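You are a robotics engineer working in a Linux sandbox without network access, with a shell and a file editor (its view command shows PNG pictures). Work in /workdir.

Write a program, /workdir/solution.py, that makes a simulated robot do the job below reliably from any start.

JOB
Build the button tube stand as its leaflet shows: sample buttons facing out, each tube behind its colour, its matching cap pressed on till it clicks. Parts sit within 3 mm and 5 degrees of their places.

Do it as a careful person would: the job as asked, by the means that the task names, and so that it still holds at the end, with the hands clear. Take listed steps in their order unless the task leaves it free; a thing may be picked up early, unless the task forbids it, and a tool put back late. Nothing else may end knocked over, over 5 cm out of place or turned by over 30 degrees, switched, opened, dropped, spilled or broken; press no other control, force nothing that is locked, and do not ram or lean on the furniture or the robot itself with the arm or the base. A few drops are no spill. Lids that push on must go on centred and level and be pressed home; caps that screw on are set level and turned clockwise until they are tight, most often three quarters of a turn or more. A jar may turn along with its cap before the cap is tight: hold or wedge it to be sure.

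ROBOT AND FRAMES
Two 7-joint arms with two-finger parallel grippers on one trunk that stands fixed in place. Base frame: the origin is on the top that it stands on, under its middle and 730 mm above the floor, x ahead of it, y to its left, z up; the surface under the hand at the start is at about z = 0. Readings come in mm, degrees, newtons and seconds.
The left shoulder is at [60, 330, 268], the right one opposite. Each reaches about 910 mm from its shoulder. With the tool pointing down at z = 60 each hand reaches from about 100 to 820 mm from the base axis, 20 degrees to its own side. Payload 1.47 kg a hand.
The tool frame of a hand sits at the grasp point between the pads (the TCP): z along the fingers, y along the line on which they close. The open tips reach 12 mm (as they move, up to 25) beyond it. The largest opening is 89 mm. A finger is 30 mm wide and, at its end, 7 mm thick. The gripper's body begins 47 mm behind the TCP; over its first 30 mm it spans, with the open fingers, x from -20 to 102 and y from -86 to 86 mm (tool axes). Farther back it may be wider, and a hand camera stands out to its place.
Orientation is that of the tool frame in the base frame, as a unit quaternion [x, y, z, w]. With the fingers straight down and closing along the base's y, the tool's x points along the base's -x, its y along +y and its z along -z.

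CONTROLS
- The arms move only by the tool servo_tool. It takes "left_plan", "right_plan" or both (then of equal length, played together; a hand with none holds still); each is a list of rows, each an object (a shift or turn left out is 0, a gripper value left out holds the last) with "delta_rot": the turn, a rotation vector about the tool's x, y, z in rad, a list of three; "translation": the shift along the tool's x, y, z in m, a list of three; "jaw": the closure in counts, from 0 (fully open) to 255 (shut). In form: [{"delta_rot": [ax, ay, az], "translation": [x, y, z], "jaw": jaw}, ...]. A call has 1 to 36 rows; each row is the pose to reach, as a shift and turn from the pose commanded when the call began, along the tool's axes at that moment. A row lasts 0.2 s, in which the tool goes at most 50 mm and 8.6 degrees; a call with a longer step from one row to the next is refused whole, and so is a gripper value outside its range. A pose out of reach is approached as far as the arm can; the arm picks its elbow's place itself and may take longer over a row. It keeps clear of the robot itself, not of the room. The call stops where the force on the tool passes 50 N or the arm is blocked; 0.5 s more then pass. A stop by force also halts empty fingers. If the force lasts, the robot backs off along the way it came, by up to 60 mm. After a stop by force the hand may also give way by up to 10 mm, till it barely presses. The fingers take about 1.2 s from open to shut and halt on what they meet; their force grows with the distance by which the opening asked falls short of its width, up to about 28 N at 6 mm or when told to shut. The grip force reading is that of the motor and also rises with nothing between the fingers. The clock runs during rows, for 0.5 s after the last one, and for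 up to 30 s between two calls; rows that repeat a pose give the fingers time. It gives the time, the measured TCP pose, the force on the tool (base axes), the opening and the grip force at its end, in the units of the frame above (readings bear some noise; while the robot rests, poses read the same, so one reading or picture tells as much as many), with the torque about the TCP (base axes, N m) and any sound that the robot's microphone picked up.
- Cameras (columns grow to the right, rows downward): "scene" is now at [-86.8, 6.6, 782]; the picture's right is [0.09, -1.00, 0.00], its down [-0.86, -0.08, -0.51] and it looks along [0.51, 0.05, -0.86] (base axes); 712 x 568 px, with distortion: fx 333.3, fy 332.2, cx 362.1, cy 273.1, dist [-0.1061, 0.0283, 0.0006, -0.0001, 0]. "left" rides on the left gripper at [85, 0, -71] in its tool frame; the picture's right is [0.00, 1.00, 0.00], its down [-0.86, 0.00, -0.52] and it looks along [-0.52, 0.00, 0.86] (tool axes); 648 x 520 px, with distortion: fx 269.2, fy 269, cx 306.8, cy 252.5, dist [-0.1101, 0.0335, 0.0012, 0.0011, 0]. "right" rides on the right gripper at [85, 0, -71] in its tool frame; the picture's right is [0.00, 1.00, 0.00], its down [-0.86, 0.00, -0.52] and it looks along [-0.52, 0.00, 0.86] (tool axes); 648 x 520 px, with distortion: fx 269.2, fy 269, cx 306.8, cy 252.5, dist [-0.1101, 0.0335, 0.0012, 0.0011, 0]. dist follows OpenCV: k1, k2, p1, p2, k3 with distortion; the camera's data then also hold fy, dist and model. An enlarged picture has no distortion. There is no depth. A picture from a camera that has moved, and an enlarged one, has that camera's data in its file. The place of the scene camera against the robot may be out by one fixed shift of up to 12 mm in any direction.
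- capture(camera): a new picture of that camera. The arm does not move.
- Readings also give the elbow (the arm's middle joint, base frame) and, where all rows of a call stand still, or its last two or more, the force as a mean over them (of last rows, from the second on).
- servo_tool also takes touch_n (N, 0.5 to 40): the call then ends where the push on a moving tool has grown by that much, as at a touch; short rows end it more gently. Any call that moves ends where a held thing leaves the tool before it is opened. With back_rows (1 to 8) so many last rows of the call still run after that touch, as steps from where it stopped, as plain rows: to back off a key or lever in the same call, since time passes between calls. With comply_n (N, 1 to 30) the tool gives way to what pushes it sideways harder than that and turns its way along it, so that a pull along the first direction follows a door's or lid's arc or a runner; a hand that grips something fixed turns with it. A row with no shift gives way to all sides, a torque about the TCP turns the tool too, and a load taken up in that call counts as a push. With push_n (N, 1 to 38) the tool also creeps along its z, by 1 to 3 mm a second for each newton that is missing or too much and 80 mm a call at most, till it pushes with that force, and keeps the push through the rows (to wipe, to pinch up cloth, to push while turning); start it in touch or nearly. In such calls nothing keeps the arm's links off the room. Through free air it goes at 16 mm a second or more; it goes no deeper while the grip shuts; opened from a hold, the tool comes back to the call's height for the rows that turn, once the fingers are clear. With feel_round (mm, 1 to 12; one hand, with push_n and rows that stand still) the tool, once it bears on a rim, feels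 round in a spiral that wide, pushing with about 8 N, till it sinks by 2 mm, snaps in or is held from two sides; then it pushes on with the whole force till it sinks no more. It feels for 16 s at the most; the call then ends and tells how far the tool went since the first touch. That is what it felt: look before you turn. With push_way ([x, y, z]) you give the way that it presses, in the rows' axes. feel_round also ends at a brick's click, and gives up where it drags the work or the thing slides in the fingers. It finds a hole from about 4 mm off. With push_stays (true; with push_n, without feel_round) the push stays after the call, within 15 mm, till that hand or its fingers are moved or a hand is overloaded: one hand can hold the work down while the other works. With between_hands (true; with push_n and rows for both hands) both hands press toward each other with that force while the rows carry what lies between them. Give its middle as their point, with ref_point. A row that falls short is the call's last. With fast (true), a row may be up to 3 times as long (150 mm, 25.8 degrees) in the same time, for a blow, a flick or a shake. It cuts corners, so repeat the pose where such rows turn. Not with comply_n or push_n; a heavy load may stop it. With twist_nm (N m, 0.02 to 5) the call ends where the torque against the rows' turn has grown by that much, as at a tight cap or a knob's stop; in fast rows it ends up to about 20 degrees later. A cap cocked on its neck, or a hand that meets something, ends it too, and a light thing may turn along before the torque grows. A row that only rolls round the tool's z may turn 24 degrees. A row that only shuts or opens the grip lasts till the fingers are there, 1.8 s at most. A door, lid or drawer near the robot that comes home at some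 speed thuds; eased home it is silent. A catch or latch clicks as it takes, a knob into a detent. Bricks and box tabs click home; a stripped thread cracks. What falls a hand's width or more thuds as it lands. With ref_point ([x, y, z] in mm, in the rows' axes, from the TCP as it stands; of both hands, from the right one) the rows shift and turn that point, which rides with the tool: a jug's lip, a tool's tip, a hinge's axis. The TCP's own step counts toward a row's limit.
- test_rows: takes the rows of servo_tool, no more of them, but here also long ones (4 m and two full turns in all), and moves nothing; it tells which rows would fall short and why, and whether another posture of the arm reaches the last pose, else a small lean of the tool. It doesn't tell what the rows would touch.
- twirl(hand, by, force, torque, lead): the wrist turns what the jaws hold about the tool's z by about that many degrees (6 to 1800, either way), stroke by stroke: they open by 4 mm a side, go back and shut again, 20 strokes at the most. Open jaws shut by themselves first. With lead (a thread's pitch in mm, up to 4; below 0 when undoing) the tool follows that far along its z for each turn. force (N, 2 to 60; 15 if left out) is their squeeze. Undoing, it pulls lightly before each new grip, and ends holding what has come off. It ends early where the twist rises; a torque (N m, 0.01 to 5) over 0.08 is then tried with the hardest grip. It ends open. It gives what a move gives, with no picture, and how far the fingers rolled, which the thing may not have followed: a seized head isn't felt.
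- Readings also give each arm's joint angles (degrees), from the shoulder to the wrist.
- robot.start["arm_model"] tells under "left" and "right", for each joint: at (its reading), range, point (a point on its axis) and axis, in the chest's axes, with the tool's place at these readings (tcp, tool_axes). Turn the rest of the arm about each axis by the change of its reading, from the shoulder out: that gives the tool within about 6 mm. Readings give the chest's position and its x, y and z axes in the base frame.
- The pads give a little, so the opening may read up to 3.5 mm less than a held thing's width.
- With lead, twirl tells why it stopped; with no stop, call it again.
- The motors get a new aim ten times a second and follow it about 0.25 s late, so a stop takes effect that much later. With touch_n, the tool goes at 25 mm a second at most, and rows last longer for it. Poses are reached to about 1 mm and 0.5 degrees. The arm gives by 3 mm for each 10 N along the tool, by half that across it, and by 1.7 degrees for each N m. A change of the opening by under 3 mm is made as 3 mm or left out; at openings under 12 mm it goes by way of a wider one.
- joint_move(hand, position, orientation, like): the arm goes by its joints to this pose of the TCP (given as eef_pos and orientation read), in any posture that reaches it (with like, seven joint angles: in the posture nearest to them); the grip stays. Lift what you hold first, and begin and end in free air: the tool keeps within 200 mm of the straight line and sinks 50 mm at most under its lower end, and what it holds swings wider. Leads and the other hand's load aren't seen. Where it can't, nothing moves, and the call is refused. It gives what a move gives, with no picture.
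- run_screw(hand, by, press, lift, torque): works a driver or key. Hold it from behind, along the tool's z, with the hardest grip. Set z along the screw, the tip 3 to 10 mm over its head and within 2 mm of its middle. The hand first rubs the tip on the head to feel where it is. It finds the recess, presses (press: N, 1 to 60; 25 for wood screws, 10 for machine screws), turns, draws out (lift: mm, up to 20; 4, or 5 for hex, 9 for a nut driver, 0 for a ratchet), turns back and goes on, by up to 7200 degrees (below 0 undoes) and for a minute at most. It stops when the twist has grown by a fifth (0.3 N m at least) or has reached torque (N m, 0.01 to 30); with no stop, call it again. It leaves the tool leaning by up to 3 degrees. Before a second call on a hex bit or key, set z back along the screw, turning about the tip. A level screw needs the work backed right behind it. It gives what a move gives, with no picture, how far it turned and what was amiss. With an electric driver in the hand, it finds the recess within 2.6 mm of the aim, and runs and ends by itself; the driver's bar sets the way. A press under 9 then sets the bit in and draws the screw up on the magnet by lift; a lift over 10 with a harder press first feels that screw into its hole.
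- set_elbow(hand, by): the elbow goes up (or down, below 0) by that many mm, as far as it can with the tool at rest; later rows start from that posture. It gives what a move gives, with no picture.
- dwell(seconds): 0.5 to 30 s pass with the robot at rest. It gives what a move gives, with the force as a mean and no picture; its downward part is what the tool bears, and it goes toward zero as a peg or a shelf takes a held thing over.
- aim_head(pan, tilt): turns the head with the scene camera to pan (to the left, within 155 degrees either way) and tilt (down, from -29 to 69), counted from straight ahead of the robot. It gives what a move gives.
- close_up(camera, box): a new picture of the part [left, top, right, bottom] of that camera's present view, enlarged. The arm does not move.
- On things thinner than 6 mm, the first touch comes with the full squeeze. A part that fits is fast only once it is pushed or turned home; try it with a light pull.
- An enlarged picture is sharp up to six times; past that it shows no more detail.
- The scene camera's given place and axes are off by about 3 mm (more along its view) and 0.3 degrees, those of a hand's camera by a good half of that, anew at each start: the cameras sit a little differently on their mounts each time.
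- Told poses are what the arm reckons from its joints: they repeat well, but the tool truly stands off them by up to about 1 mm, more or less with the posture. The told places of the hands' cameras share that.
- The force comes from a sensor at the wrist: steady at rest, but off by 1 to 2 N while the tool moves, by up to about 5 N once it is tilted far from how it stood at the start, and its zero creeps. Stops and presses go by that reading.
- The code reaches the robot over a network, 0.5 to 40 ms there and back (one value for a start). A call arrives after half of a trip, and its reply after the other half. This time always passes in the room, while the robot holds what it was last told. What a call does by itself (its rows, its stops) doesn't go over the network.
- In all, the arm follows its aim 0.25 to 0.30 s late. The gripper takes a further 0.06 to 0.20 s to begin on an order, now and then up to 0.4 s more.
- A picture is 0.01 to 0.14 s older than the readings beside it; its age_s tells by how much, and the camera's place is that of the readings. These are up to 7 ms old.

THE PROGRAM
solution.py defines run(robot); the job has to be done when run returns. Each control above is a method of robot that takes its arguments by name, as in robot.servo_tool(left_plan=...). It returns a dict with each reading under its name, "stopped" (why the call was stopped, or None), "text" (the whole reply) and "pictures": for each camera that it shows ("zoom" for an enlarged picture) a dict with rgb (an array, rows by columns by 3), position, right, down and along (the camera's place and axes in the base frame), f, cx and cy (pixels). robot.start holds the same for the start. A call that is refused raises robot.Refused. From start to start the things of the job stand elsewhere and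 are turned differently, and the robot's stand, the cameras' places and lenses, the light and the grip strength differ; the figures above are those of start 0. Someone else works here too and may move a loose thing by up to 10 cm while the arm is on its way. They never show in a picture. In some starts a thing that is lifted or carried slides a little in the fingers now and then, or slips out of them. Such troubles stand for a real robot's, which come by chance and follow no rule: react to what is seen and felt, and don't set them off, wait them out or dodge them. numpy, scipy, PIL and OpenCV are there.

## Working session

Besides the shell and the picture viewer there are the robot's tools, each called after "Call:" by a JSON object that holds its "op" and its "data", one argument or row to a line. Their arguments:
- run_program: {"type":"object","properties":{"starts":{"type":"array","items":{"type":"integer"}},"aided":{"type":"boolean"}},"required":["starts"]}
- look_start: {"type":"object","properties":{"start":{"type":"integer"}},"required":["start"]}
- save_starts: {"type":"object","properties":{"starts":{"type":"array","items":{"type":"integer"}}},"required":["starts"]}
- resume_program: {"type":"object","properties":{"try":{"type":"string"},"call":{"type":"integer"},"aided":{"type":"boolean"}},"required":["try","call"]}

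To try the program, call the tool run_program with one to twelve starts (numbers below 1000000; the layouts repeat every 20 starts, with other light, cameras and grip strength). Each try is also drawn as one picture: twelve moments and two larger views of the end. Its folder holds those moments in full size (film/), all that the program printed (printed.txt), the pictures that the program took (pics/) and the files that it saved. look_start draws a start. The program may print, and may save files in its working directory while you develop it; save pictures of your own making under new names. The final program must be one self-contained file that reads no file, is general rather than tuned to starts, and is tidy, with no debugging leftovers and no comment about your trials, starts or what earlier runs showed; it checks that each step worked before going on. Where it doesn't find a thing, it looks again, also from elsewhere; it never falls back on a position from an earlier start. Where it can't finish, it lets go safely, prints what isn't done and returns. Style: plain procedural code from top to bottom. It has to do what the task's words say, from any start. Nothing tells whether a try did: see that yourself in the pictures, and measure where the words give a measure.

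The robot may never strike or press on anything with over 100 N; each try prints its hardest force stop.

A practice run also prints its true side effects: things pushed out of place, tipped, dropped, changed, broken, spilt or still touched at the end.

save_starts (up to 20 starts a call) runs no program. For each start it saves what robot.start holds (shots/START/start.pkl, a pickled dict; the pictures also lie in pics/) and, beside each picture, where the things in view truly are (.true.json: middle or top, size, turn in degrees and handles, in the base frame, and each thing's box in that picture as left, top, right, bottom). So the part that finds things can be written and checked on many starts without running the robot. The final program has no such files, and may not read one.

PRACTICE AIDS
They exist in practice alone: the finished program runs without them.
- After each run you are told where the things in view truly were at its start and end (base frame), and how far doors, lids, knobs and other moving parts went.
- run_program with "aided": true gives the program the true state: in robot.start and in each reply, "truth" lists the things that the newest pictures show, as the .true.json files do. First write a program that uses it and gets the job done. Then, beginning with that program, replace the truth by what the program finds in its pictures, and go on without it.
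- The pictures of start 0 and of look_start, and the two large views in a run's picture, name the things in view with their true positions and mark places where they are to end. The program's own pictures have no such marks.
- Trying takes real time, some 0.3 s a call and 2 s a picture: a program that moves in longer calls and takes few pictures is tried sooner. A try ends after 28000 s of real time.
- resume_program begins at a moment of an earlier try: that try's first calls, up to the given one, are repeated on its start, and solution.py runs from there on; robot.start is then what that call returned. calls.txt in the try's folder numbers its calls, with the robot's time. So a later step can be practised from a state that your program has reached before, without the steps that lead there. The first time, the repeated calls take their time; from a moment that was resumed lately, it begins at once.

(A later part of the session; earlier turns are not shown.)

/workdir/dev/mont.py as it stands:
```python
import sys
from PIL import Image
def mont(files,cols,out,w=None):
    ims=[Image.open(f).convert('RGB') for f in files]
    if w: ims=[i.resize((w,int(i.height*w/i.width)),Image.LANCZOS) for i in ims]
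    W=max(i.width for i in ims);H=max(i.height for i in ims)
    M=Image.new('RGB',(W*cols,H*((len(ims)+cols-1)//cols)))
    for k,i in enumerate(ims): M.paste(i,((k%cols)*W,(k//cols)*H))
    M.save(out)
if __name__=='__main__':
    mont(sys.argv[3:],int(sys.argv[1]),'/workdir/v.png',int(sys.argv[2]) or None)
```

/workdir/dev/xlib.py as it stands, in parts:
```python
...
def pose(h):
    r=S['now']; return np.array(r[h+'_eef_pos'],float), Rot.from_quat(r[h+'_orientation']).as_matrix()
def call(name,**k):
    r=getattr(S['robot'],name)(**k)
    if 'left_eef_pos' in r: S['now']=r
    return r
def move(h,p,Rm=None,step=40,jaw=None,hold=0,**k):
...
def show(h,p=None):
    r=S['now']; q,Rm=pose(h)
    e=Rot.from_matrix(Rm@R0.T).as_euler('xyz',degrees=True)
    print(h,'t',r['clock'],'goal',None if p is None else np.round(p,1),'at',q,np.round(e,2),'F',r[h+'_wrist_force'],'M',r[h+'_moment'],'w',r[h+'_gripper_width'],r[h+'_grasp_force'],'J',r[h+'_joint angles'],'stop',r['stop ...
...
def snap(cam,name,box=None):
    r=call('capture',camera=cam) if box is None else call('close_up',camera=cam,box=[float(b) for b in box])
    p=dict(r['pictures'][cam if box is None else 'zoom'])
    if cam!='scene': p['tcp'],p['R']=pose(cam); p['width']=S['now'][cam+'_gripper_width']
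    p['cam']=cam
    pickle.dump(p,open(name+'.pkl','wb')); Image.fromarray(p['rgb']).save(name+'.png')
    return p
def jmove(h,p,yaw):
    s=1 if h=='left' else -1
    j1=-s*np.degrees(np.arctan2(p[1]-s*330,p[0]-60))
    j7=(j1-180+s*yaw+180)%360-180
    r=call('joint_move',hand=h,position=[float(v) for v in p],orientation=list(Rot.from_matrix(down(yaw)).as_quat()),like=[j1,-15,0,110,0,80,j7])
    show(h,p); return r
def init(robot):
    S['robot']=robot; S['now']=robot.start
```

View /workdir/v1.png

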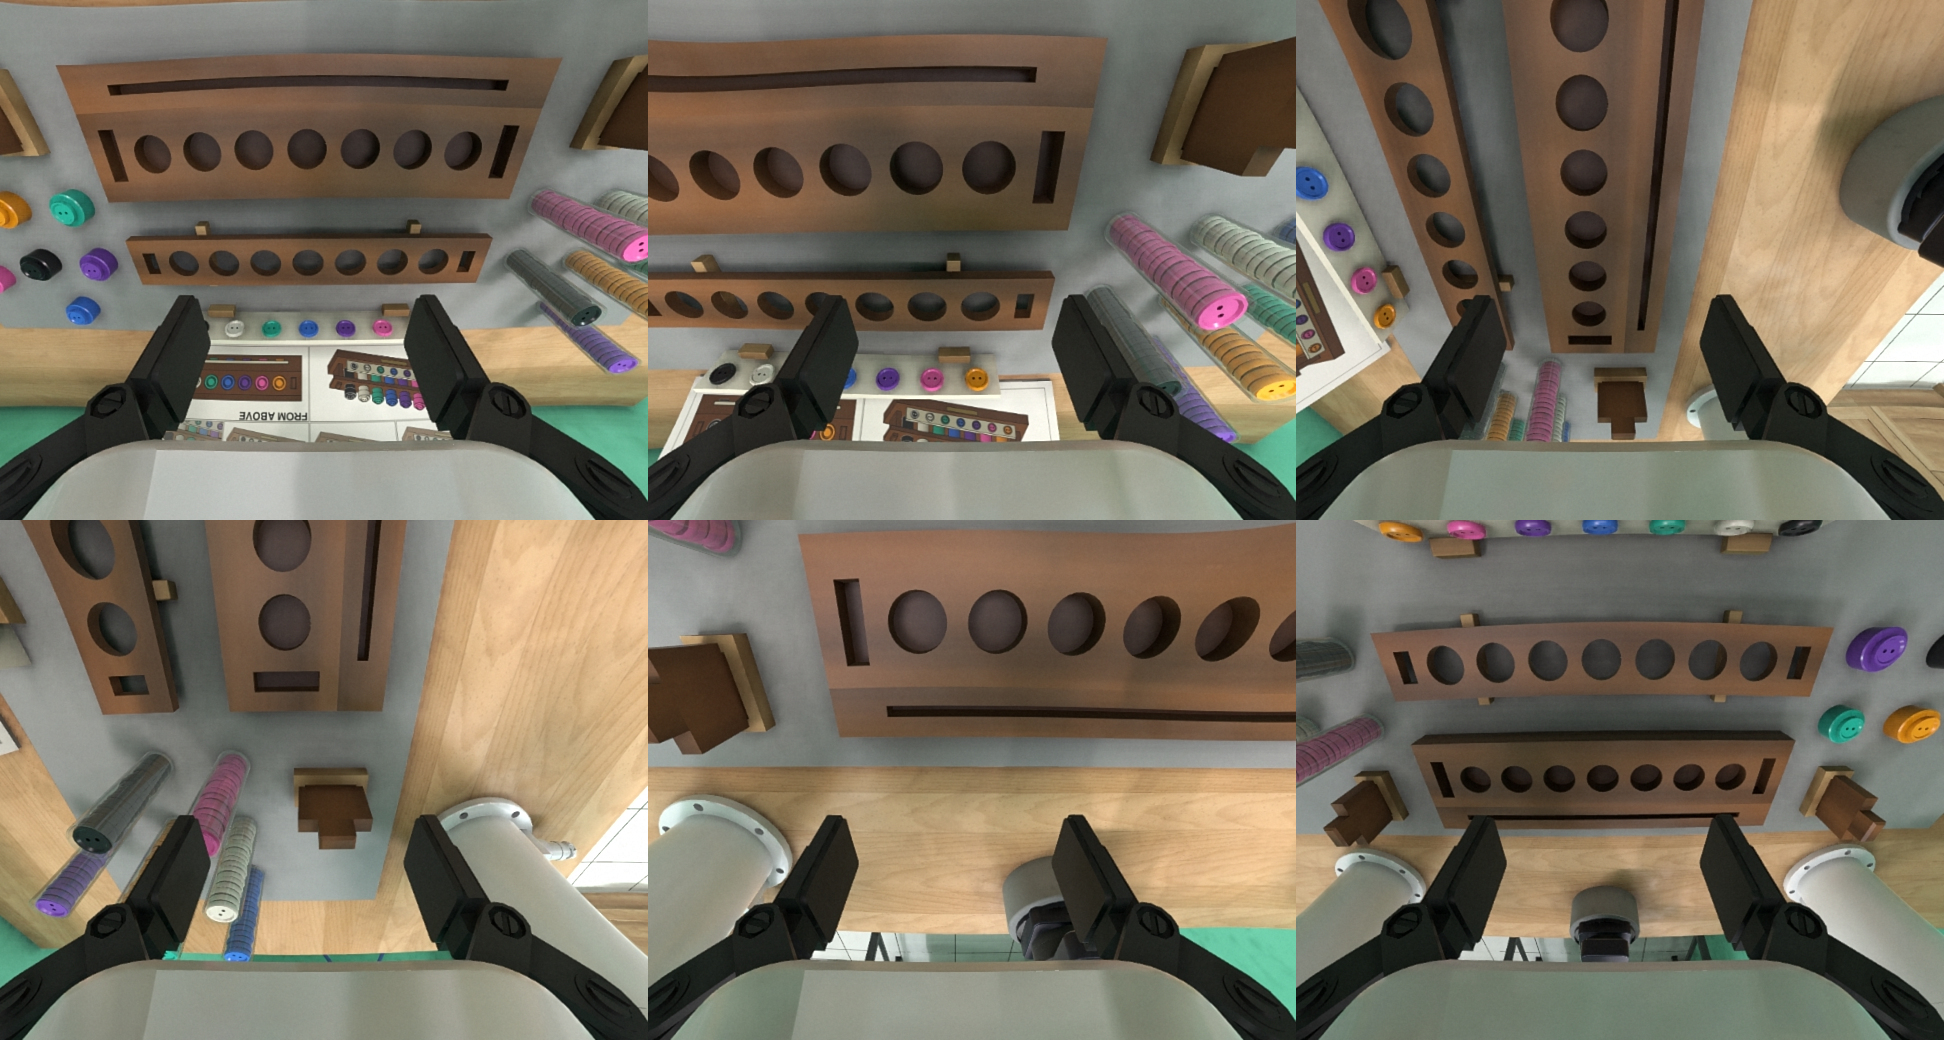

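View /workdir/v.png

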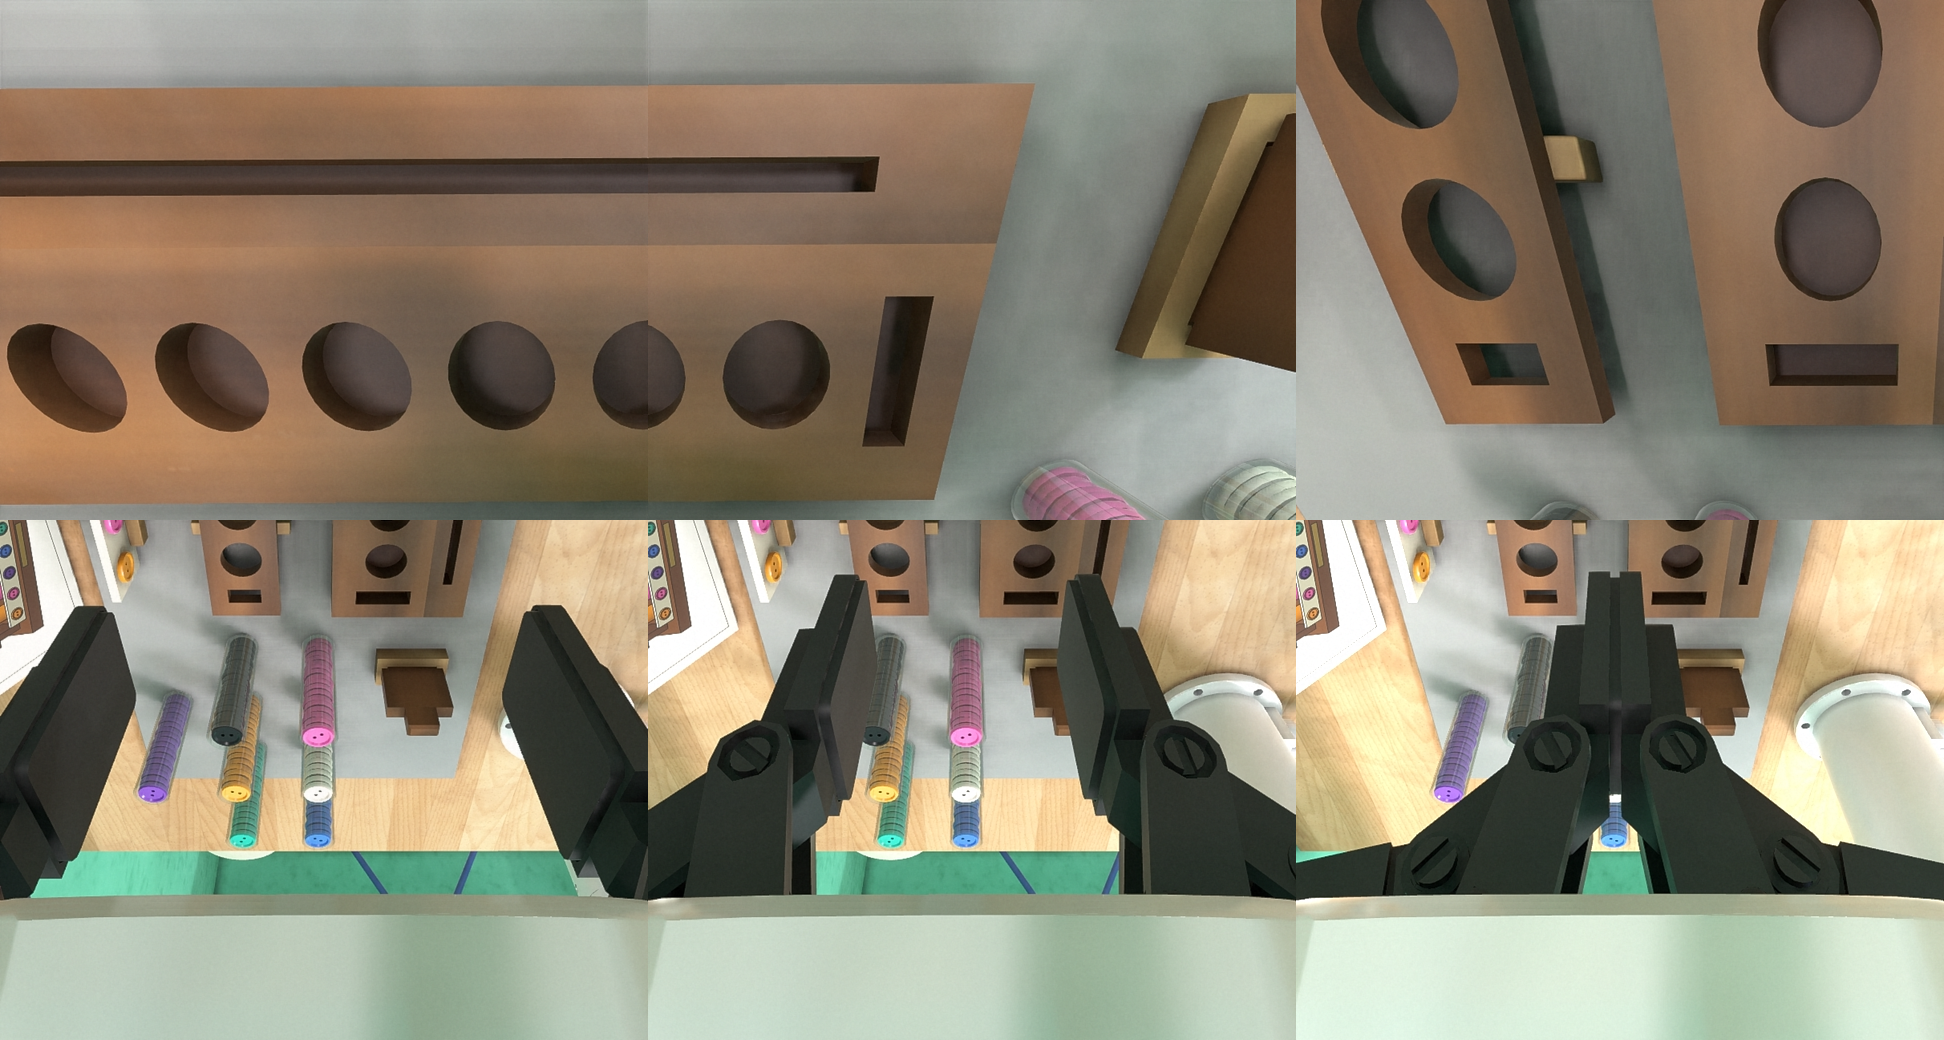

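```bash
cd /workdir; cat > dev/vis.py <<'EOF'
import numpy as np, cv2, pickle
def load(f): return pickle.load(open(f,'rb'))
def axes(p):
    A=np.array([p['right'],p['down'],p['along']],float)
    u,_,v=np.linalg.svd(A); return u@v
def project(p,P):
    q=(np.asarray(P,float)-p['position'])@axes(p).T
    x=q[...,0]/q[...,2]; y=q[...,1]/q[...,2]
    if 'dist' in p:
        k1,k2,p1,p2,k3=p['dist']; r=x*x+y*y; g=1+r*(k1+r*(k2+r*k3))
        x,y=x*g+2*p1*x*y+p2*(r+2*x*x), y*g+p1*(r+2*y*y)+2*p2*x*y
    return np.stack([p['f']*x+p['cx'],p.get('fy',p['f'])*y+p['cy']],-1)
def ray(p,uv):
    uv=np.asarray(uv,float).reshape(-1,2)
    K=np.array([[p['f'],0,p['cx']],[0,p.get('fy',p['f']),p['cy']],[0,0,1]])
    n=cv2.undistortPointsIter(uv[:,None],K,np.array(p.get('dist',np.zeros(5)),float),None,None,(3,50,1e-9))[:,0]
    d=np.c_[n,np.ones(len(n))]@axes(p); return d/np.linalg.norm(d,axis=1)[:,None]
def hit(p,uv,z,ax=2):
    d=ray(p,uv); return p['position']+d*((z-p['position'][ax])/d[:,ax])[:,None]
def tri(obs):
    A=np.zeros((3,3));b=np.zeros(3)
    for p,uv in obs:
        d=ray(p,uv)[0];M=np.eye(3)-np.outer(d,d);A+=M;b+=M@p['position']
    return np.linalg.solve(A,b)
def rect(p,z,x0,x1,y0,y1,s,grid=10):
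    xs=x1-np.arange(int((x1-x0)*s))/s; ys=y1-np.arange(int((y1-y0)*s))/s
    X,Y=np.meshgrid(xs,ys,indexing='ij')
    uv=project(p,np.stack([X,Y,np.full_like(X,z)],-1)).astype(np.float32)
    im=cv2.remap(p['rgb'],uv[...,0],uv[...,1],cv2.INTER_CUBIC)
    if grid:
        for x in range(int(np.ceil(x0/grid))*grid,int(x1),grid):
            r=int(round((x1-x)*s)); cv2.line(im,(0,r),(8,r),(255,255,0)); cv2.putText(im,str(x),(10,r+4),0,.35,(255,255,0))
        for y in range(int(np.ceil(y0/grid))*grid,int(y1),grid):
            c=int(round((y1-y)*s)); cv2.line(im,(c,0),(c,8),(255,255,0)); cv2.putText(im,str(y),(c-10,20),0,.35,(255,255,0))
    return im
EOF
cd dev; python3 -c "
from vis import *
np.set_printoptions(precision=1,suppress=True)
d='../runs/004_start0/'
a=load(d+'v1_b.pkl');b=load(d+'v4_a.pkl');c=load(d+'v6_full.pkl');e=load(d+'v0_full.pkl');f=load(d+'v7_full.pkl')
# slot corners
for ua,ub,uc in [((885-648,296),(1898-1296,344),(860-648,666-520+0)),((934-648,296),(1898-1296,385),(847-648,666-520)),((863-648,446),(1766-1296,344),(859-648,579-520)),((905-648,446),(1770-1296,385),(834-648,579-520))]:
    print(tri([(a,ua),(b,ub)]),tri([(a,ua),(c,uc)]),tri([(b,ub),(c,uc)]))
z=27
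print(hit(e,[(57,65),(560,58),(108,201),(516,197),(108,86),(110,96),(508,80),(505,90),(307,148),(152,153),(462,150)],z))
print(hit(a,[(1035-648,84),(934-648,499),(879-648,157),(875-648,191),(723-648,375),(830-648,375),(780-648,320),(775-648,429)],z))
print('plate',hit(b,[(1446-1296,423),(1602-1296,423),(1457-1296,344),(1537-1296,344),(1471-1296,384),(1550-1296,384)],31))
"

```

```text
[233.1 146.9  29.5] [233.  148.5  34.5] [236.  142.   59.6]
[232.9 158.8  31.7] [232.9 159.6  31. ] [233.5 157.7  36.3]
[273.5 146.5  32. ] [273.2 146.7  32.4] [272.7 145.3  37.2]
[273.4 158.8  32.4] [273.9 159.7  30.8] [273.4 158.2  34.2]
[[ 190.5 -175.8   27. ]
 [ 189.7  173.8   27. ]
 [ 291.6 -176.6   27. ]
 [ 289.8  181.6   27. ]
 [ 204.1 -144.    27. ]
 [ 210.6 -144.8   27. ]
 [ 202.8  142.6   27. ]
 [ 209.1  142.6   27. ]
 [ 252.4   -0.3   27. ]
 [ 252.6 -123.5   27. ]
 [ 252.1  121.3   27. ]]
[[190.1 173.9  27. ]
 [293.5 174.1  27. ]
 [203.3 141.1  27. ]
 [210.  141.3  27. ]
 [253.8 104.9  27. ]
 [253.9 135.6  27. ]
 [239.2 120.2  27. ]
 [269.8 120.8  27. ]]
plate [[382.1 171.5  31. ]
 [330.6 171.4  31. ]
 [368.3 146.6  31. ]
 [343.9 146.6  31. ]
 [368.8 158.7  31. ]
 [343.8 158.7  31. ]]
```

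```bash
cd /workdir/dev; cat > ba1.py <<'EOF'
from vis import *
from scipy.optimize import least_squares
from scipy.spatial.transform import Rotation as Rot
from scipy import ndimage as ndi
np.set_printoptions(precision=2,suppress=True,linewidth=160)
d='../runs/004_start0/'
pics=[(k,load(d+f'v{k}_{s}.pkl')) for k in range(8) for s in 'ab']
def circ(x,y,r,z,n=32):
    a=np.arange(n)*2*np.pi/n; N=np.c_[np.cos(a),np.sin(a),0*a]; return np.array([x,y,z])+r*N,N
def box(x,y,a,b,z,na,nb,s=1):
    ta=(np.arange(na)+.5)/na*2-1; tb=(np.arange(nb)+.5)/nb*2-1; ta*=.85;tb*=.85
    P=[];N=[]
    for g in (1,-1):
        P+=[np.c_[x+ta*a/2,y+g*b/2+0*ta,z+0*ta],np.c_[x+g*a/2+0*tb,y+tb*b/2,z+0*tb]]
        N+=[np.tile([0,g*s,0],(na,1)),np.tile([g*s,0,0],(nb,1))]
    return np.vstack(P),np.vstack(N).astype(float)
names='bx by bz byaw wr pitch sy sa sb gx ga gb ox oa ob px py pz pyaw pr psy psa psb poa pob'.split()
x0=np.array([253,0,31,0,15,40,153,41,12.5,-46,7,282,-10,103,344, 355,0,31,0,15,153,25,12.5,52,344.])
def model(x):
    v=dict(zip(names,x))
    B=[circ(0,v['pitch']*i,v['wr'],0) for i in range(-3,4)]+[box(0,g*v['sy'],v['sa'],v['sb'],0,12,5) for g in(1,-1)]+[box(v['gx'],0,v['ga'],v['gb'],0,3,40),box(v['ox'],0,v['oa'],v['ob'],0,10,30,-1)]
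    Pl=[circ(0,v['pitch']*i,v['pr'],0) for i in range(-3,4)]+[box(0,g*v['psy'],v['psa'],v['psb'],0,8,5) for g in(1,-1)]+[box(0,0,v['poa'],v['pob'],0,10,30,-1)]
    out=[]
    for L,k in((B,'b'),(Pl,'p')):
        P=np.vstack([l[0] for l in L]);N=np.vstack([l[1] for l in L]);R=Rot.from_euler('z',v[k+'yaw'],degrees=True).as_matrix()
        out.append((P@R.T+[v[k+'x'],v[k+'y'],v[k+'z']],N@R.T))
    return np.vstack([o[0] for o in out]),np.vstack([o[1] for o in out])
def corr(p,c,e):
    q=dict(p); R=p['R']; q['position']=p['position']+R@c[:3]+e
    M=Rot.from_rotvec(R@np.radians(c[3:])).as_matrix()
    for k in('right','down','along'): q[k]=M@p[k]
    return q
def search(p,P,N,rng):
    f=p.get('_f')
    uv=project(p,P); T=np.cross([0,0,1],N); t=project(p,P+.1*T)-uv; t/=np.linalg.norm(t,axis=1)[:,None]
    n=np.c_[-t[:,1],t[:,0]]; dn=project(p,P+N)-uv; sc=(n*dn).sum(1); n*=np.sign(sc)[:,None]; sc=abs(sc)
    s=np.arange(-rng,rng+.01,.25); G=uv[:,None]+s[None,:,None]*n[:,None]
    v=np.mean([ndi.map_coordinates(f,[(G+o*t[:,None])[...,1],(G+o*t[:,None])[...,0]],order=1,cval=np.nan) for o in(-1.5,0,1.5)],0)
    g=np.gradient(v,axis=1); ok=np.isfinite(g).all(1)&((P-p['position'])@p['along']>20); g=np.nan_to_num(g)
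    g=ndi.gaussian_filter1d(g,2,axis=1); i=g.argmax(1); ok&=(i>1)&(i<len(s)-2)&(g.max(1)>1.0)
    i=np.clip(i,1,len(s)-2); r=np.arange(len(i)); a,b,c=g[r,i-1],g[r,i],g[r,i+1]
    off=s[i]+.25*.5*(a-c)/np.minimum(a-2*b+c,-1e-9)
    return ok,uv+off[:,None]*n,n
for k,p in pics:
    im=p['rgb'].astype(np.float32); p['_f']=cv2.GaussianBlur(im[...,0]-.6*im[...,2],(0,0),.7)
X=np.r_[x0,np.zeros(6),np.zeros(24)]; nx=len(x0)
for rng in(14,9,5,3,3):
    P,N=model(X[:nx]); obs=[search(corr(p,X[nx:nx+6],X[nx+6:].reshape(8,3)[k]),P,N,rng) for k,p in pics]
    def res(X):
        P,_=model(X[:nx]); out=[]
        for (k,p),(ok,uv,n) in zip(pics,obs):
            out.append(((project(corr(p,X[nx:nx+6],X[nx+6:].reshape(8,3)[k]),P[ok])-uv[ok])*n[ok]).sum(1))
        return np.r_[np.concatenate(out),X[nx+6:]*1.0,X[nx:nx+3]*.1,X[nx+3:nx+6]*1]
    s=least_squares(res,X,loss='cauchy',f_scale=max(.5,rng/6)); X=s.x
    print(rng,len(s.fun),np.median(abs(s.fun)))
print({n:round(float(v),2) for n,v in zip(names,X)}); print(X[nx:nx+6]); print(X[nx+6:].reshape(8,3))
pickle.dump(X[nx:nx+6],open('cal0.pkl','wb'))
EOF
time python3 ba1.py
```

```text
14 3107 0.10706461265402746
9 3169 0.0979121977052037
5 3176 0.0963229874201539
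3 3190 0.09562959900401709
3 3190 0.0956867181088371
{'bx': 253.27, 'by': -0.4, 'bz': 32.5, 'byaw': -0.0, 'wr': 14.78, 'pitch': 40.0, 'sy': 153.01, 'sa': 40.48, 'sb': 12.5, 'gx': -46.02, 'ga': 6.71, 'gb': 280.93, 'ox': -11.99, 'oa': 100.06, 'ob': 343.96, 'px': 356.32, 'py': -0.44, 'pz': 30.45, 'pyaw': -0.01, 'pr': 14.77, 'psy': 153.04, 'psa': 24.67, 'psb': 12.65, 'poa': 52.11, 'pob': 343.88}
[-0.11  0.16  0.11 -0.08 -0.07  0.18]
[[ 0.09 -0.11  0.04]
 [-0.12  0.03 -0.03]
 [-0.03  0.01  0.01]
 [-0.02  0.15 -0.09]
 [ 0.   -0.01 -0.17]
 [-0.01 -0.02  0.11]
 [ 0.03 -0.02 -0.07]
 [ 0.05 -0.02  0.25]]
real	0m3.363s
user	0m5.436s
sys	0m0.139s
```

```bash
cd /workdir; cat >> dev/xlib.py <<'EOF'
import builtins
_log=open('log.txt','w')
def print(*a): builtins.print(*a,file=_log,flush=True)
np.set_printoptions(precision=2,suppress=True,linewidth=200)
def proj_cam(h,P):
    p,Rm=pose(h); q=(np.array(P,float)-p)@Rm-np.array([85,0,-71.]); A=np.array([[0,1,0],[-.856,0,-.5171],[-.5171,0,.856]]); q=A@q
    x,y=q[:2]/q[2]; r=x*x+y*y; g=1-.1101*r+.0335*r*r
    return np.array([269.2*x*g+306.8,269*y*g+252.5])
def zoom(h,name,P,w):
    u,v=proj_cam(h,P); u=np.clip(u,w/2,648-w/2); v=np.clip(v,w*.4,520-w*.4)
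    return snap(h,name,[u-w/2,v-w*.4,u+w/2,v+w*.4])
EOF
cat > dev/e2.py <<'EOF'
def run(robot):
    init(robot)
    jmove('left',[300,450,330],90)
    h='right'
    jmove(h,[260,-245,200],-90)
    k=0
    for p,yaw in [([220,-245,130],-90),([250,-230,130],-30),([230,-290,130],-160)]:
        move(h,p,yaw); zoom(h,f'e{k}',[220,-245,50],200); k+=1
    for p,yaw in [([300,-260,70],-90),([330,-225,70],-20)]:
        move(h,[p[0],p[1],150],yaw);move(h,p,yaw); zoom(h,f'c{k}',[300,-225,20],130); k+=1
    move(h,[330,-225,150],-90)
    for p,yaw in [([438,-140,100],-90),([400,-150,100],-30)]:
        move(h,p,yaw); zoom(h,f's{k}',[438,-125,35],200); snap(h,f'sf{k}'); k+=1
    move(h,[253,-100,150],-90)
    print('small steps')
    for d in [0,0,.2,.2,.2,.2,.2,-.2,-.2,-.2,-.2,-.2,.5,.5,-.5,-.5]:
        call('servo_tool',right_plan=[{'translation':[d/1000,0,0]}]); show(h)
    for d in [.2,.2,.2,.2,.2,-.2,-.2,-.2,-.2,-.2,]:
        call('servo_tool',right_plan=[{'translation':[0,d/1000,0]}]); show(h)
    for d in [.1,.1,.1,.1,.1,-.1,-.1,-.1,-.1,-.1]:
        call('servo_tool',right_plan=[{'delta_rot':[0,0,np.radians(d)]}]); show(h)
    call('dwell',seconds=3); show(h)
    for i in range(3):
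        call('servo_tool',right_plan=[{'translation':[0,0,.03]}]+[{'translation':[0,0,.03]}]*3); show(h)
        call('servo_tool',right_plan=[{'translation':[0,0,-.03]}]+[{'translation':[0,0,-.03]}]*3); show(h)
    move(h,[300,-400,330],-90)
    snap('scene','scene'); snap(h,'rfull')
EOF
cat dev/xlib.py dev/e2.py > solution.py
```

```text
(no output)
```

Call:
{"op": "run_program", "data": {
  "starts": [0],
  "aided": true
}}

```text
start 0: the program ran to its end; ended at 71 s after 68 calls; force stops 0; side effects: pressed on wall left with the arm or base; picture: runs/005_start0/film.png
truly, at the start (base frame, mm): holed plate middle [355.0, 0.0, 26.0], turned -90.0 degrees; sample strip middle [438.0, 0.0, 31.0], turned -90.0 degrees; end piece middle [220.0, 245.0, 45.0], turned -90.0 degrees; end piece middle [220.0, -245.0, 45.0], turned -90.0 degrees; orange button tube middle [365.0, 295.0, 54.0], turned -90.0 degrees; pink button tube middle [300.0, 225.0, 54.0], turned -90.0 degrees; purple button tube middle [430.0, 295.0, 54.0], turned -90.0 degrees; blue button tube middle [300.0, 365.0, 54.0], turned -90.0 degrees; teal button tube middle [365.0, 365.0, 54.0], turned -90.0 degrees; white button tube middle [300.0, 295.0, 54.0], turned -90.0 degrees; black button tube middle [365.0, 225.0, 54.0], turned -90.0 degrees; orange tube cap middle [300.0, -295.0, 19.0], turned -90.0 degrees; pink tube cap middle [384.0, -365.0, 19.0], turned 150.0 degrees; purple tube cap middle [365.0, -225.0, 19.0], turned -90.0 degrees; blue tube cap middle [433.0, -277.0, 19.0], turned 91.0 degrees; teal tube cap middle [300.0, -225.0, 19.0], turned -90.0 degrees
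truly, at the end (base frame, mm): holed plate middle [355.0, 0.0, 26.0], turned -90.0 degrees; sample strip middle [438.0, 0.0, 31.0], turned -90.0 degrees; end piece middle [220.0, 245.0, 45.0], turned -90.0 degrees; end piece middle [220.0, -245.0, 45.0], turned -90.0 degrees; orange button tube middle [365.0, 295.0, 54.0], turned -90.0 degrees; pink button tube middle [300.0, 225.0, 54.0], turned -90.0 degrees; purple button tube middle [430.0, 295.0, 54.0], turned -90.0 degrees; blue button tube middle [300.0, 365.0, 54.0], turned -90.0 degrees; teal button tube middle [365.0, 365.0, 54.0], turned -90.0 degrees; white button tube middle [300.0, 295.0, 54.0], turned -90.0 degrees; black button tube middle [365.0, 225.0, 54.0], turned -90.0 degrees; orange tube cap middle [300.0, -295.0, 19.0], turned -90.0 degrees; pink tube cap middle [384.0, -365.0, 19.0], turned 150.0 degrees; purple tube cap middle [365.0, -225.0, 19.0], turned -90.0 degrees; blue tube cap middle [433.0, -277.0, 19.0], turned 91.0 degrees; teal tube cap middle [300.0, -225.0, 19.0], turned -90.0 degrees
```

```bash
cd /workdir; d=$(ls -d runs/* | tail -1); sed -n '/small/,$p' $d/log.txt | sed -e 's/goal None//; s/ F .* J / J /; s/stop None {}//' | cut -c1-200; cd $d; python3 ../../dev/mont.py 3 0 e0.png e1.png e2.png c3.png s5.png s6.png
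```

```text
small steps
right t 29.0  at [252.7 -99.9 150.3] [ -0.16  -0.32 -89.92] J [89.9, -35.2, -39.5, 155.4, -26.1, 56.4, -18.9] 
right t 29.8  at [252.7 -99.9 150.3] [ -0.16  -0.32 -89.92] J [89.9, -35.2, -39.5, 155.4, -26.1, 56.4, -18.9] 
right t 30.6  at [252.6 -99.9 150.3] [ -0.16  -0.32 -89.92] J [89.9, -35.2, -39.5, 155.4, -26.1, 56.4, -18.9] 
right t 31.3  at [252.7 -98.8 150.3] [ -0.16  -0.32 -89.92] J [90.1, -34.9, -39.5, 155.3, -26.0, 56.3, -18.9] 
right t 32.1  at [252.6 -98.9 150.2] [ -0.16  -0.32 -89.92] J [90.1, -35.0, -39.5, 155.3, -26.0, 56.3, -18.9] 
right t 32.9  at [252.6 -98.9 150.2] [ -0.16  -0.32 -89.92] J [90.1, -35.0, -39.5, 155.3, -26.0, 56.3, -18.9] 
right t 33.7  at [252.6 -98.9 150.2] [ -0.16  -0.32 -89.92] J [90.1, -35.0, -39.5, 155.3, -26.0, 56.3, -18.9] 
right t 34.5  at [252.6 -98.9 150.2] [ -0.16  -0.32 -89.92] J [90.1, -35.0, -39.5, 155.3, -26.0, 56.3, -18.9] 
right t 35.2  at [252.6 -98.9 150.2] [ -0.16  -0.32 -89.92] J [90.1, -35.0, -39.5, 155.3, -26.0, 56.3, -18.9] 
right t 36.0  at [252.6 -98.9 150.2] [ -0.16  -0.32 -89.92] J [90.1, -35.0, -39.5, 155.3, -26.0, 56.3, -18.9] 
right t 36.8  at [252.7 -98.9 150.2] [ -0.16  -0.32 -89.92] J [90.1, -35.0, -39.5, 155.3, -26.0, 56.3, -18.9] 
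right t 37.6  at [ 252.6 -100.   150. ] [ -0.16  -0.32 -89.92] J [89.9, -35.2, -39.5, 155.4, -26.1, 56.4, -18.9] 
right t 38.4  at [252.6 -98.8 150.2] [ -0.16  -0.32 -89.92] J [90.1, -34.9, -39.5, 155.3, -26.0, 56.3, -18.9] 
right t 39.1  at [252.6 -98.9 150.1] [ -0.16  -0.32 -89.92] J [90.0, -35.0, -39.5, 155.3, -26.0, 56.3, -18.9] 
right t 39.9  at [252.6 -98.9 150.1] [ -0.16  -0.32 -89.92] J [90.0, -35.0, -39.5, 155.3, -26.0, 56.3, -18.9] 
right t 40.7  at [ 252.7 -100.1  150.2] [ -0.16  -0.32 -89.92] J [89.9, -35.2, -39.5, 155.4, -26.0, 56.4, -18.9] 
right t 41.5  at [ 252.7 -100.   150.2] [ -0.16  -0.32 -89.92] J [89.9, -35.1, -39.5, 155.4, -26.0, 56.4, -18.9] 
right t 42.2  at [ 252.7 -100.   150.2] [ -0.16  -0.32 -89.92] J [89.9, -35.1, -39.5, 155.4, -26.0, 56.4, -18.9] 
right t 43.0  at [253.7 -99.9 149.9] [ -0.16  -0.32 -89.92] J [89.9, -35.0, -39.6, 155.3, -26.0, 56.3, -19.1] 
right t 43.8  at [253.7 -99.9 149.9] [ -0.16  -0.32 -89.92] J [89.9, -35.0, -39.6, 155.3, -26.0, 56.3, -19.1] 
right t 44.6  at [253.7 -99.9 149.9] [ -0.16  -0.32 -89.92] J [89.9, -35.0, -39.6, 155.3, -26.0, 56.3, -19.1] 
right t 45.4  at [253.7 -99.9 149.9] [ -0.16  -0.32 -89.92] J [89.9, -35.0, -39.6, 155.3, -26.0, 56.3, -19.1] 
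right t 46.1  at [253.7 -99.9 149.9] [ -0.16  -0.32 -89.92] J [89.9, -35.0, -39.6, 155.3, -26.0, 56.3, -19.1] 
right t 46.9  at [253.7 -99.9 149.9] [ -0.16  -0.32 -89.92] J [89.9, -35.0, -39.6, 155.3, -26.0, 56.3, -19.1] 
right t 47.7  at [ 252.6 -100.   149.8] [ -0.16  -0.32 -89.92] J [89.9, -35.1, -39.4, 155.4, -26.0, 56.3, -18.9] 
right t 48.5  at [252.7 -99.9 149.9] [ -0.16  -0.32 -89.92] J [89.9, -35.1, -39.5, 155.4, -26.0, 56.3, -18.9] 
right t 49.3  at [252.7 -99.9 149.8] [ -0.16  -0.32 -89.92] J [89.9, -35.1, -39.5, 155.4, -26.0, 56.3, -18.9] 
right t 50.0  at [252.7 -99.9 149.8] [ -0.16  -0.32 -90.49] J [89.7, -35.1, -39.3, 155.4, -25.9, 56.3, -18.5] 
right t 50.8  at [252.7 -99.9 149.8] [ -0.16  -0.32 -90.49] J [89.7, -35.1, -39.3, 155.4, -25.9, 56.3, -18.5] 
right t 51.6  at [252.7 -99.9 149.8] [ -0.16  -0.32 -90.49] J [89.7, -35.1, -39.3, 155.4, -25.9, 56.3, -18.5] 
right t 52.4  at [252.7 -99.9 149.8] [ -0.16  -0.32 -90.49] J [89.7, -35.1, -39.3, 155.4, -25.9, 56.3, -18.5] 
right t 53.2  at [252.7 -99.9 149.8] [ -0.16  -0.32 -90.49] J [89.7, -35.1, -39.3, 155.4, -25.9, 56.3, -18.5] 
right t 53.9  at [252.7 -99.9 149.8] [ -0.16  -0.32 -90.49] J [89.7, -35.1, -39.3, 155.4, -25.9, 56.3, -18.5] 
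right t 54.7  at [252.7 -99.9 149.8] [ -0.16  -0.32 -90.49] J [89.7, -35.1, -39.3, 155.4, -25.9, 56.3, -18.5] 
right t 55.5  at [252.7 -99.9 149.8] [ -0.16  -0.32 -90.49] J [89.7, -35.1, -39.3, 155.4, -25.9, 56.3, -18.5] 
right t 56.3  at [252.6 -99.9 149.8] [ -0.16  -0.32 -89.92] J [89.8, -35.1, -39.4, 155.4, -26.0, 56.3, -19.0] 
right t 59.8  at [252.7 -99.9 149.8] [ -0.16  -0.32 -89.92] J [89.8, -35.1, -39.4, 155.4, -26.0, 56.3, -19.0] 
right t 61.2  at [252.7 -99.9 120.2] [ -0.16  -0.32 -89.92] J [90.1, -30.6, -42.0, 158.0, -26.7, 49.3, -19.5] 
right t 62.6  at [252.6 -99.5 150.4] [ -0.16  -0.32 -89.92] J [90.5, -35.4, -40.0, 155.3, -26.4, 56.6, -18.6] 
right t 63.9  at [252.7 -99.9 120. ] [ -0.16  -0.32 -89.92] J [90.7, -30.9, -42.6, 158.0, -27.2, 49.5, -19.1] 
right t 65.3  at [252.7 -99.5 150.5] [ -0.16  -0.32 -89.92] J [89.7, -35.0, -39.2, 155.3, -25.8, 56.3, -19.1] 
right t 66.7  at [252.6 -99.9 120.7] [ -0.16  -0.32 -89.92] J [91.1, -31.3, -42.9, 158.0, -27.6, 49.8, -18.8] 
right t 68.1  at [253.  -99.5 150.5] [ -0.16  -0.32 -89.92] J [90.1, -35.1, -39.6, 155.2, -26.1, 56.5, -18.8] 
right t 70.5 goal [ 300 -400  330] at [ 299.  -401.1  329. ] [  0.16   0.16 -90.  ] J [63.9, -73.1, -36.3, 133.2, -37.4, 111.1, -53.7] 
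```

View /workdir/v.png

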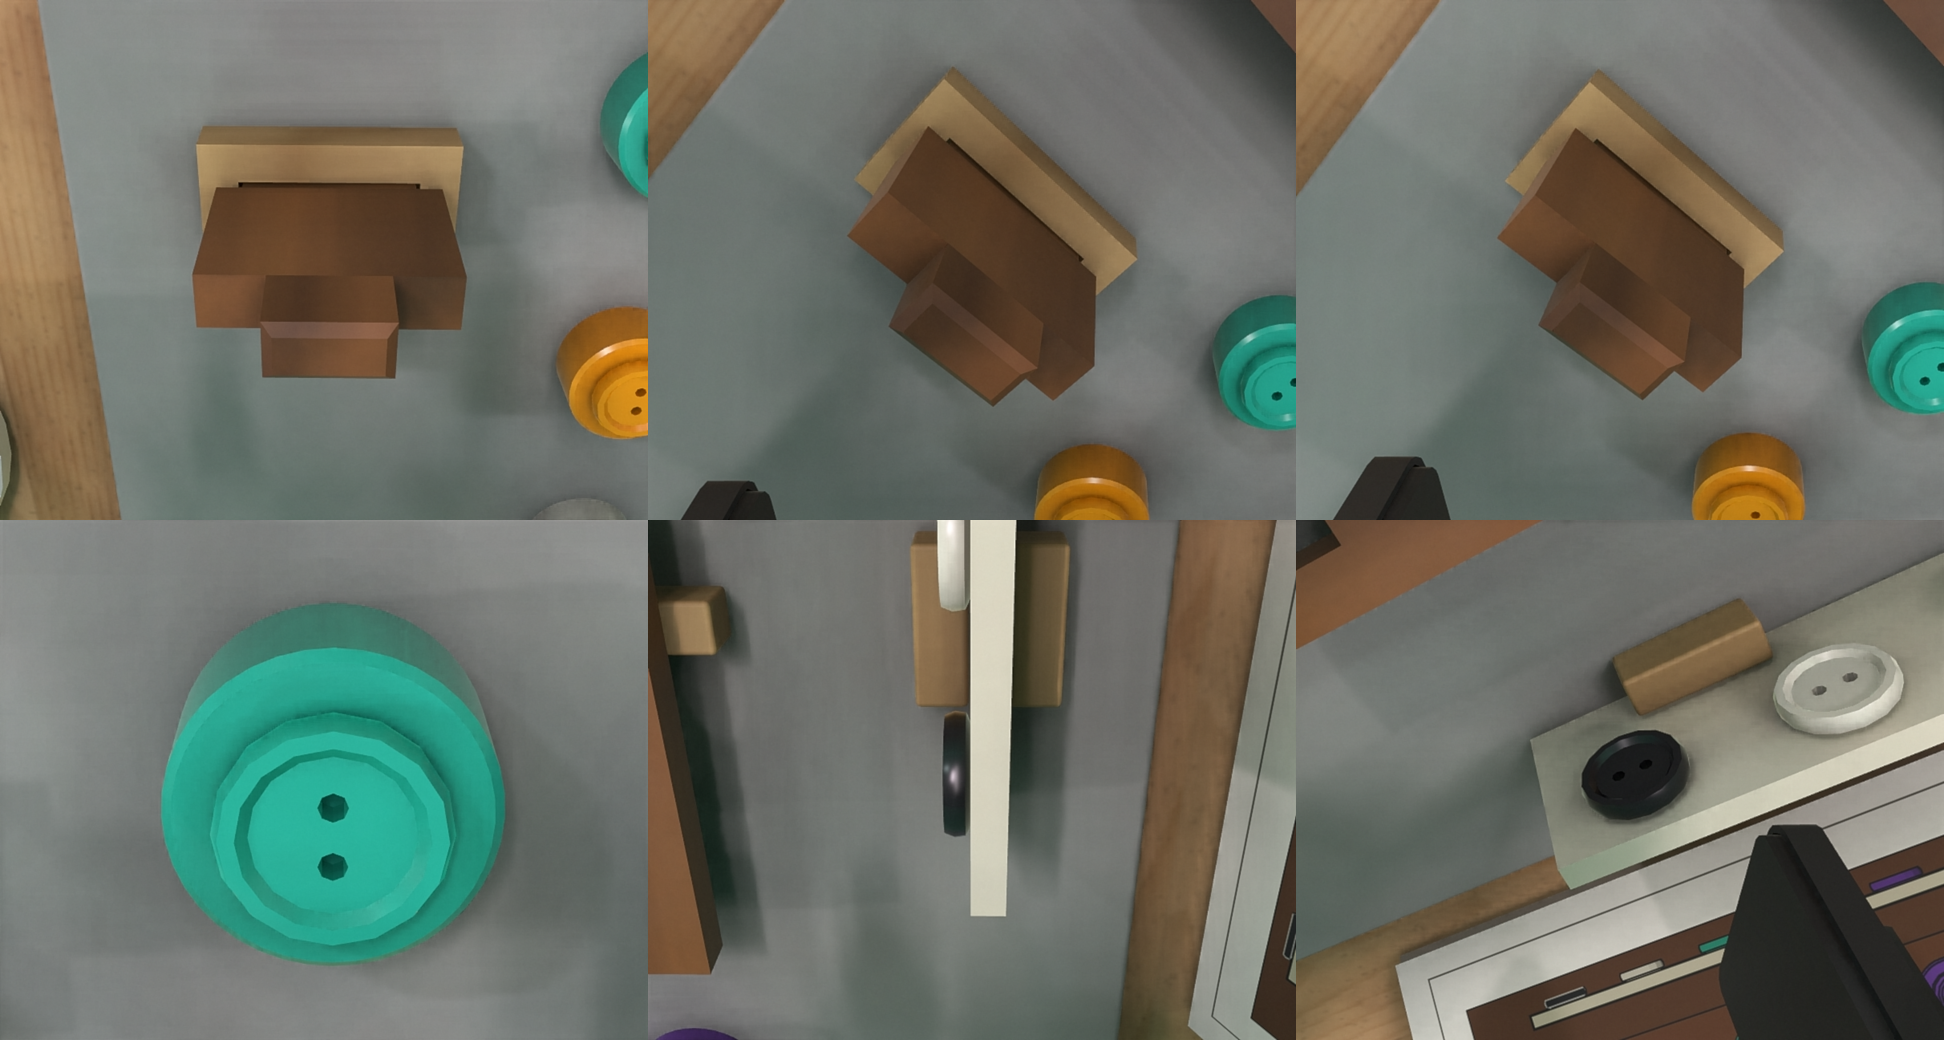

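```bash
cd /workdir; d=$(ls -d runs/* | tail -1); sed '/small/,$d' $d/log.txt | sed -e 's/ M .* J / J /' | cut -c1-260; cd $d; python3 ../../dev/mont.py 3 0 scene.png film/0[2-5]*.png rfull.png; ls film
```

```text
left t 2.5 goal [300 450 330] at [299.5 449.9 329.5] [-0.24 -0.08 89.84] F [0.4, -0.1, 0.4] J [-24.0, -41.8, -1.7, 135.6, -1.2, 86.0, -115.3] stop None {}
right t 5.2 goal [ 260 -245  200] at [ 260.  -245.6  199.9] [ -0.     0.16 -90.16] F [0.1, 0.1, -0.1] J [64.7, -65.6, -33.4, 160.9, -30.4, 81.8, -35.6] stop None {}
right t 6.4 goal [ 220 -245  130] at [ 219.8 -245.   130.1] [ -0.24  -0.08 -89.68] F [0.2, 0.0, 0.1] J [59.4, -72.1, -35.4, 175.4, -34.5, 76.1, -33.7] stop None {}
right t 10.0 goal [ 250 -230  130] at [ 244.7 -233.1  132. ] [  0.27   0.24 -44.56] F [0.6, 0.1, 0.0] J [71.0, -69.8, -46.1, 170.4, -43.8, 76.1, -71.6] stop stopped in row 8 (right hand): the arm was blocked (forearm on something outside); the commanded pose i
right t 12.1 goal [ 230 -290  130] at [ 243.8 -227.9  134.1] [  1.19   1.   -45.78] F [0.2, 0.1, 0.0] J [70.8, -69.8, -45.5, 170.5, -42.9, 75.1, -70.4] stop stopped in row 2 (right hand): the arm was blocked (forearm on something outside); the commanded pose i
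right t 14.1 goal [ 300 -260  150] at [ 300.3 -260.8  150.3] [  0.08   0.24 -90.  ] F [0.0, 0.2, -0.1] J [63.1, -57.0, -45.8, 162.4, -39.8, 69.8, -40.3] stop None {}
right t 15.3 goal [ 300 -260   70] at [ 299.5 -259.9   69.8] [ -0.24  -0.24 -90.  ] F [0.4, 0.2, 0.2] J [65.6, -43.4, -60.0, 168.2, -50.8, 50.5, -37.8] stop None {}
right t 17.8 goal [ 330 -225  150] at [ 330.1 -225.1  150.2] [  0.13  -0.09 -20.04] F [0.5, 0.0, -0.4] J [82.8, -56.3, -57.4, 154.9, -47.6, 71.7, -99.3] stop None {}
right t 19.0 goal [ 330 -225   70] at [ 329.7 -225.6   70.1] [ -0.11  -0.02 -20.15] F [0.4, 0.1, 0.2] J [88.2, -48.9, -74.5, 159.6, -60.1, 57.0, -95.3] stop None {}
right t 21.6 goal [ 330 -225  150] at [ 329.8 -224.7  149.9] [  0.24  -0.08 -90.08] F [0.4, 0.1, -0.2] J [73.5, -46.7, -50.4, 156.2, -38.9, 63.8, -36.6] stop None {}
right t 23.1 goal [ 438 -140  100] at [ 438.3 -139.   100.1] [ -0.16   0.16 -89.84] F [0.5, -0.1, 0.1] J [127.6, -16.4, -100.6, 135.9, -23.4, 43.5, -46.1] stop None {}
right t 25.7 goal [ 400 -150  100] at [ 400.  -150.4   99.3] [  0.11   0.03 -29.91] F [0.4, 0.0, 0.0] J [111.4, -29.9, -83.5, 142.4, -40.8, 49.2, -91.9] stop None {}
right t 28.2 goal [ 253 -100  150] at [252.1 -99.7 150.5] [ -0.    -0.49 -89.84] F [0.2, 0.3, 0.1] J [89.9, -35.2, -39.2, 155.4, -26.2, 56.5, -18.6] stop None {}
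00_0s.png
01_5s.png
02_18s.png
03_23s.png
04_28s.png
05_34s.png
06_45s.png
07_50s.png
08_55s.png
09_61s.png
10_70s.png
11_71s.png
```

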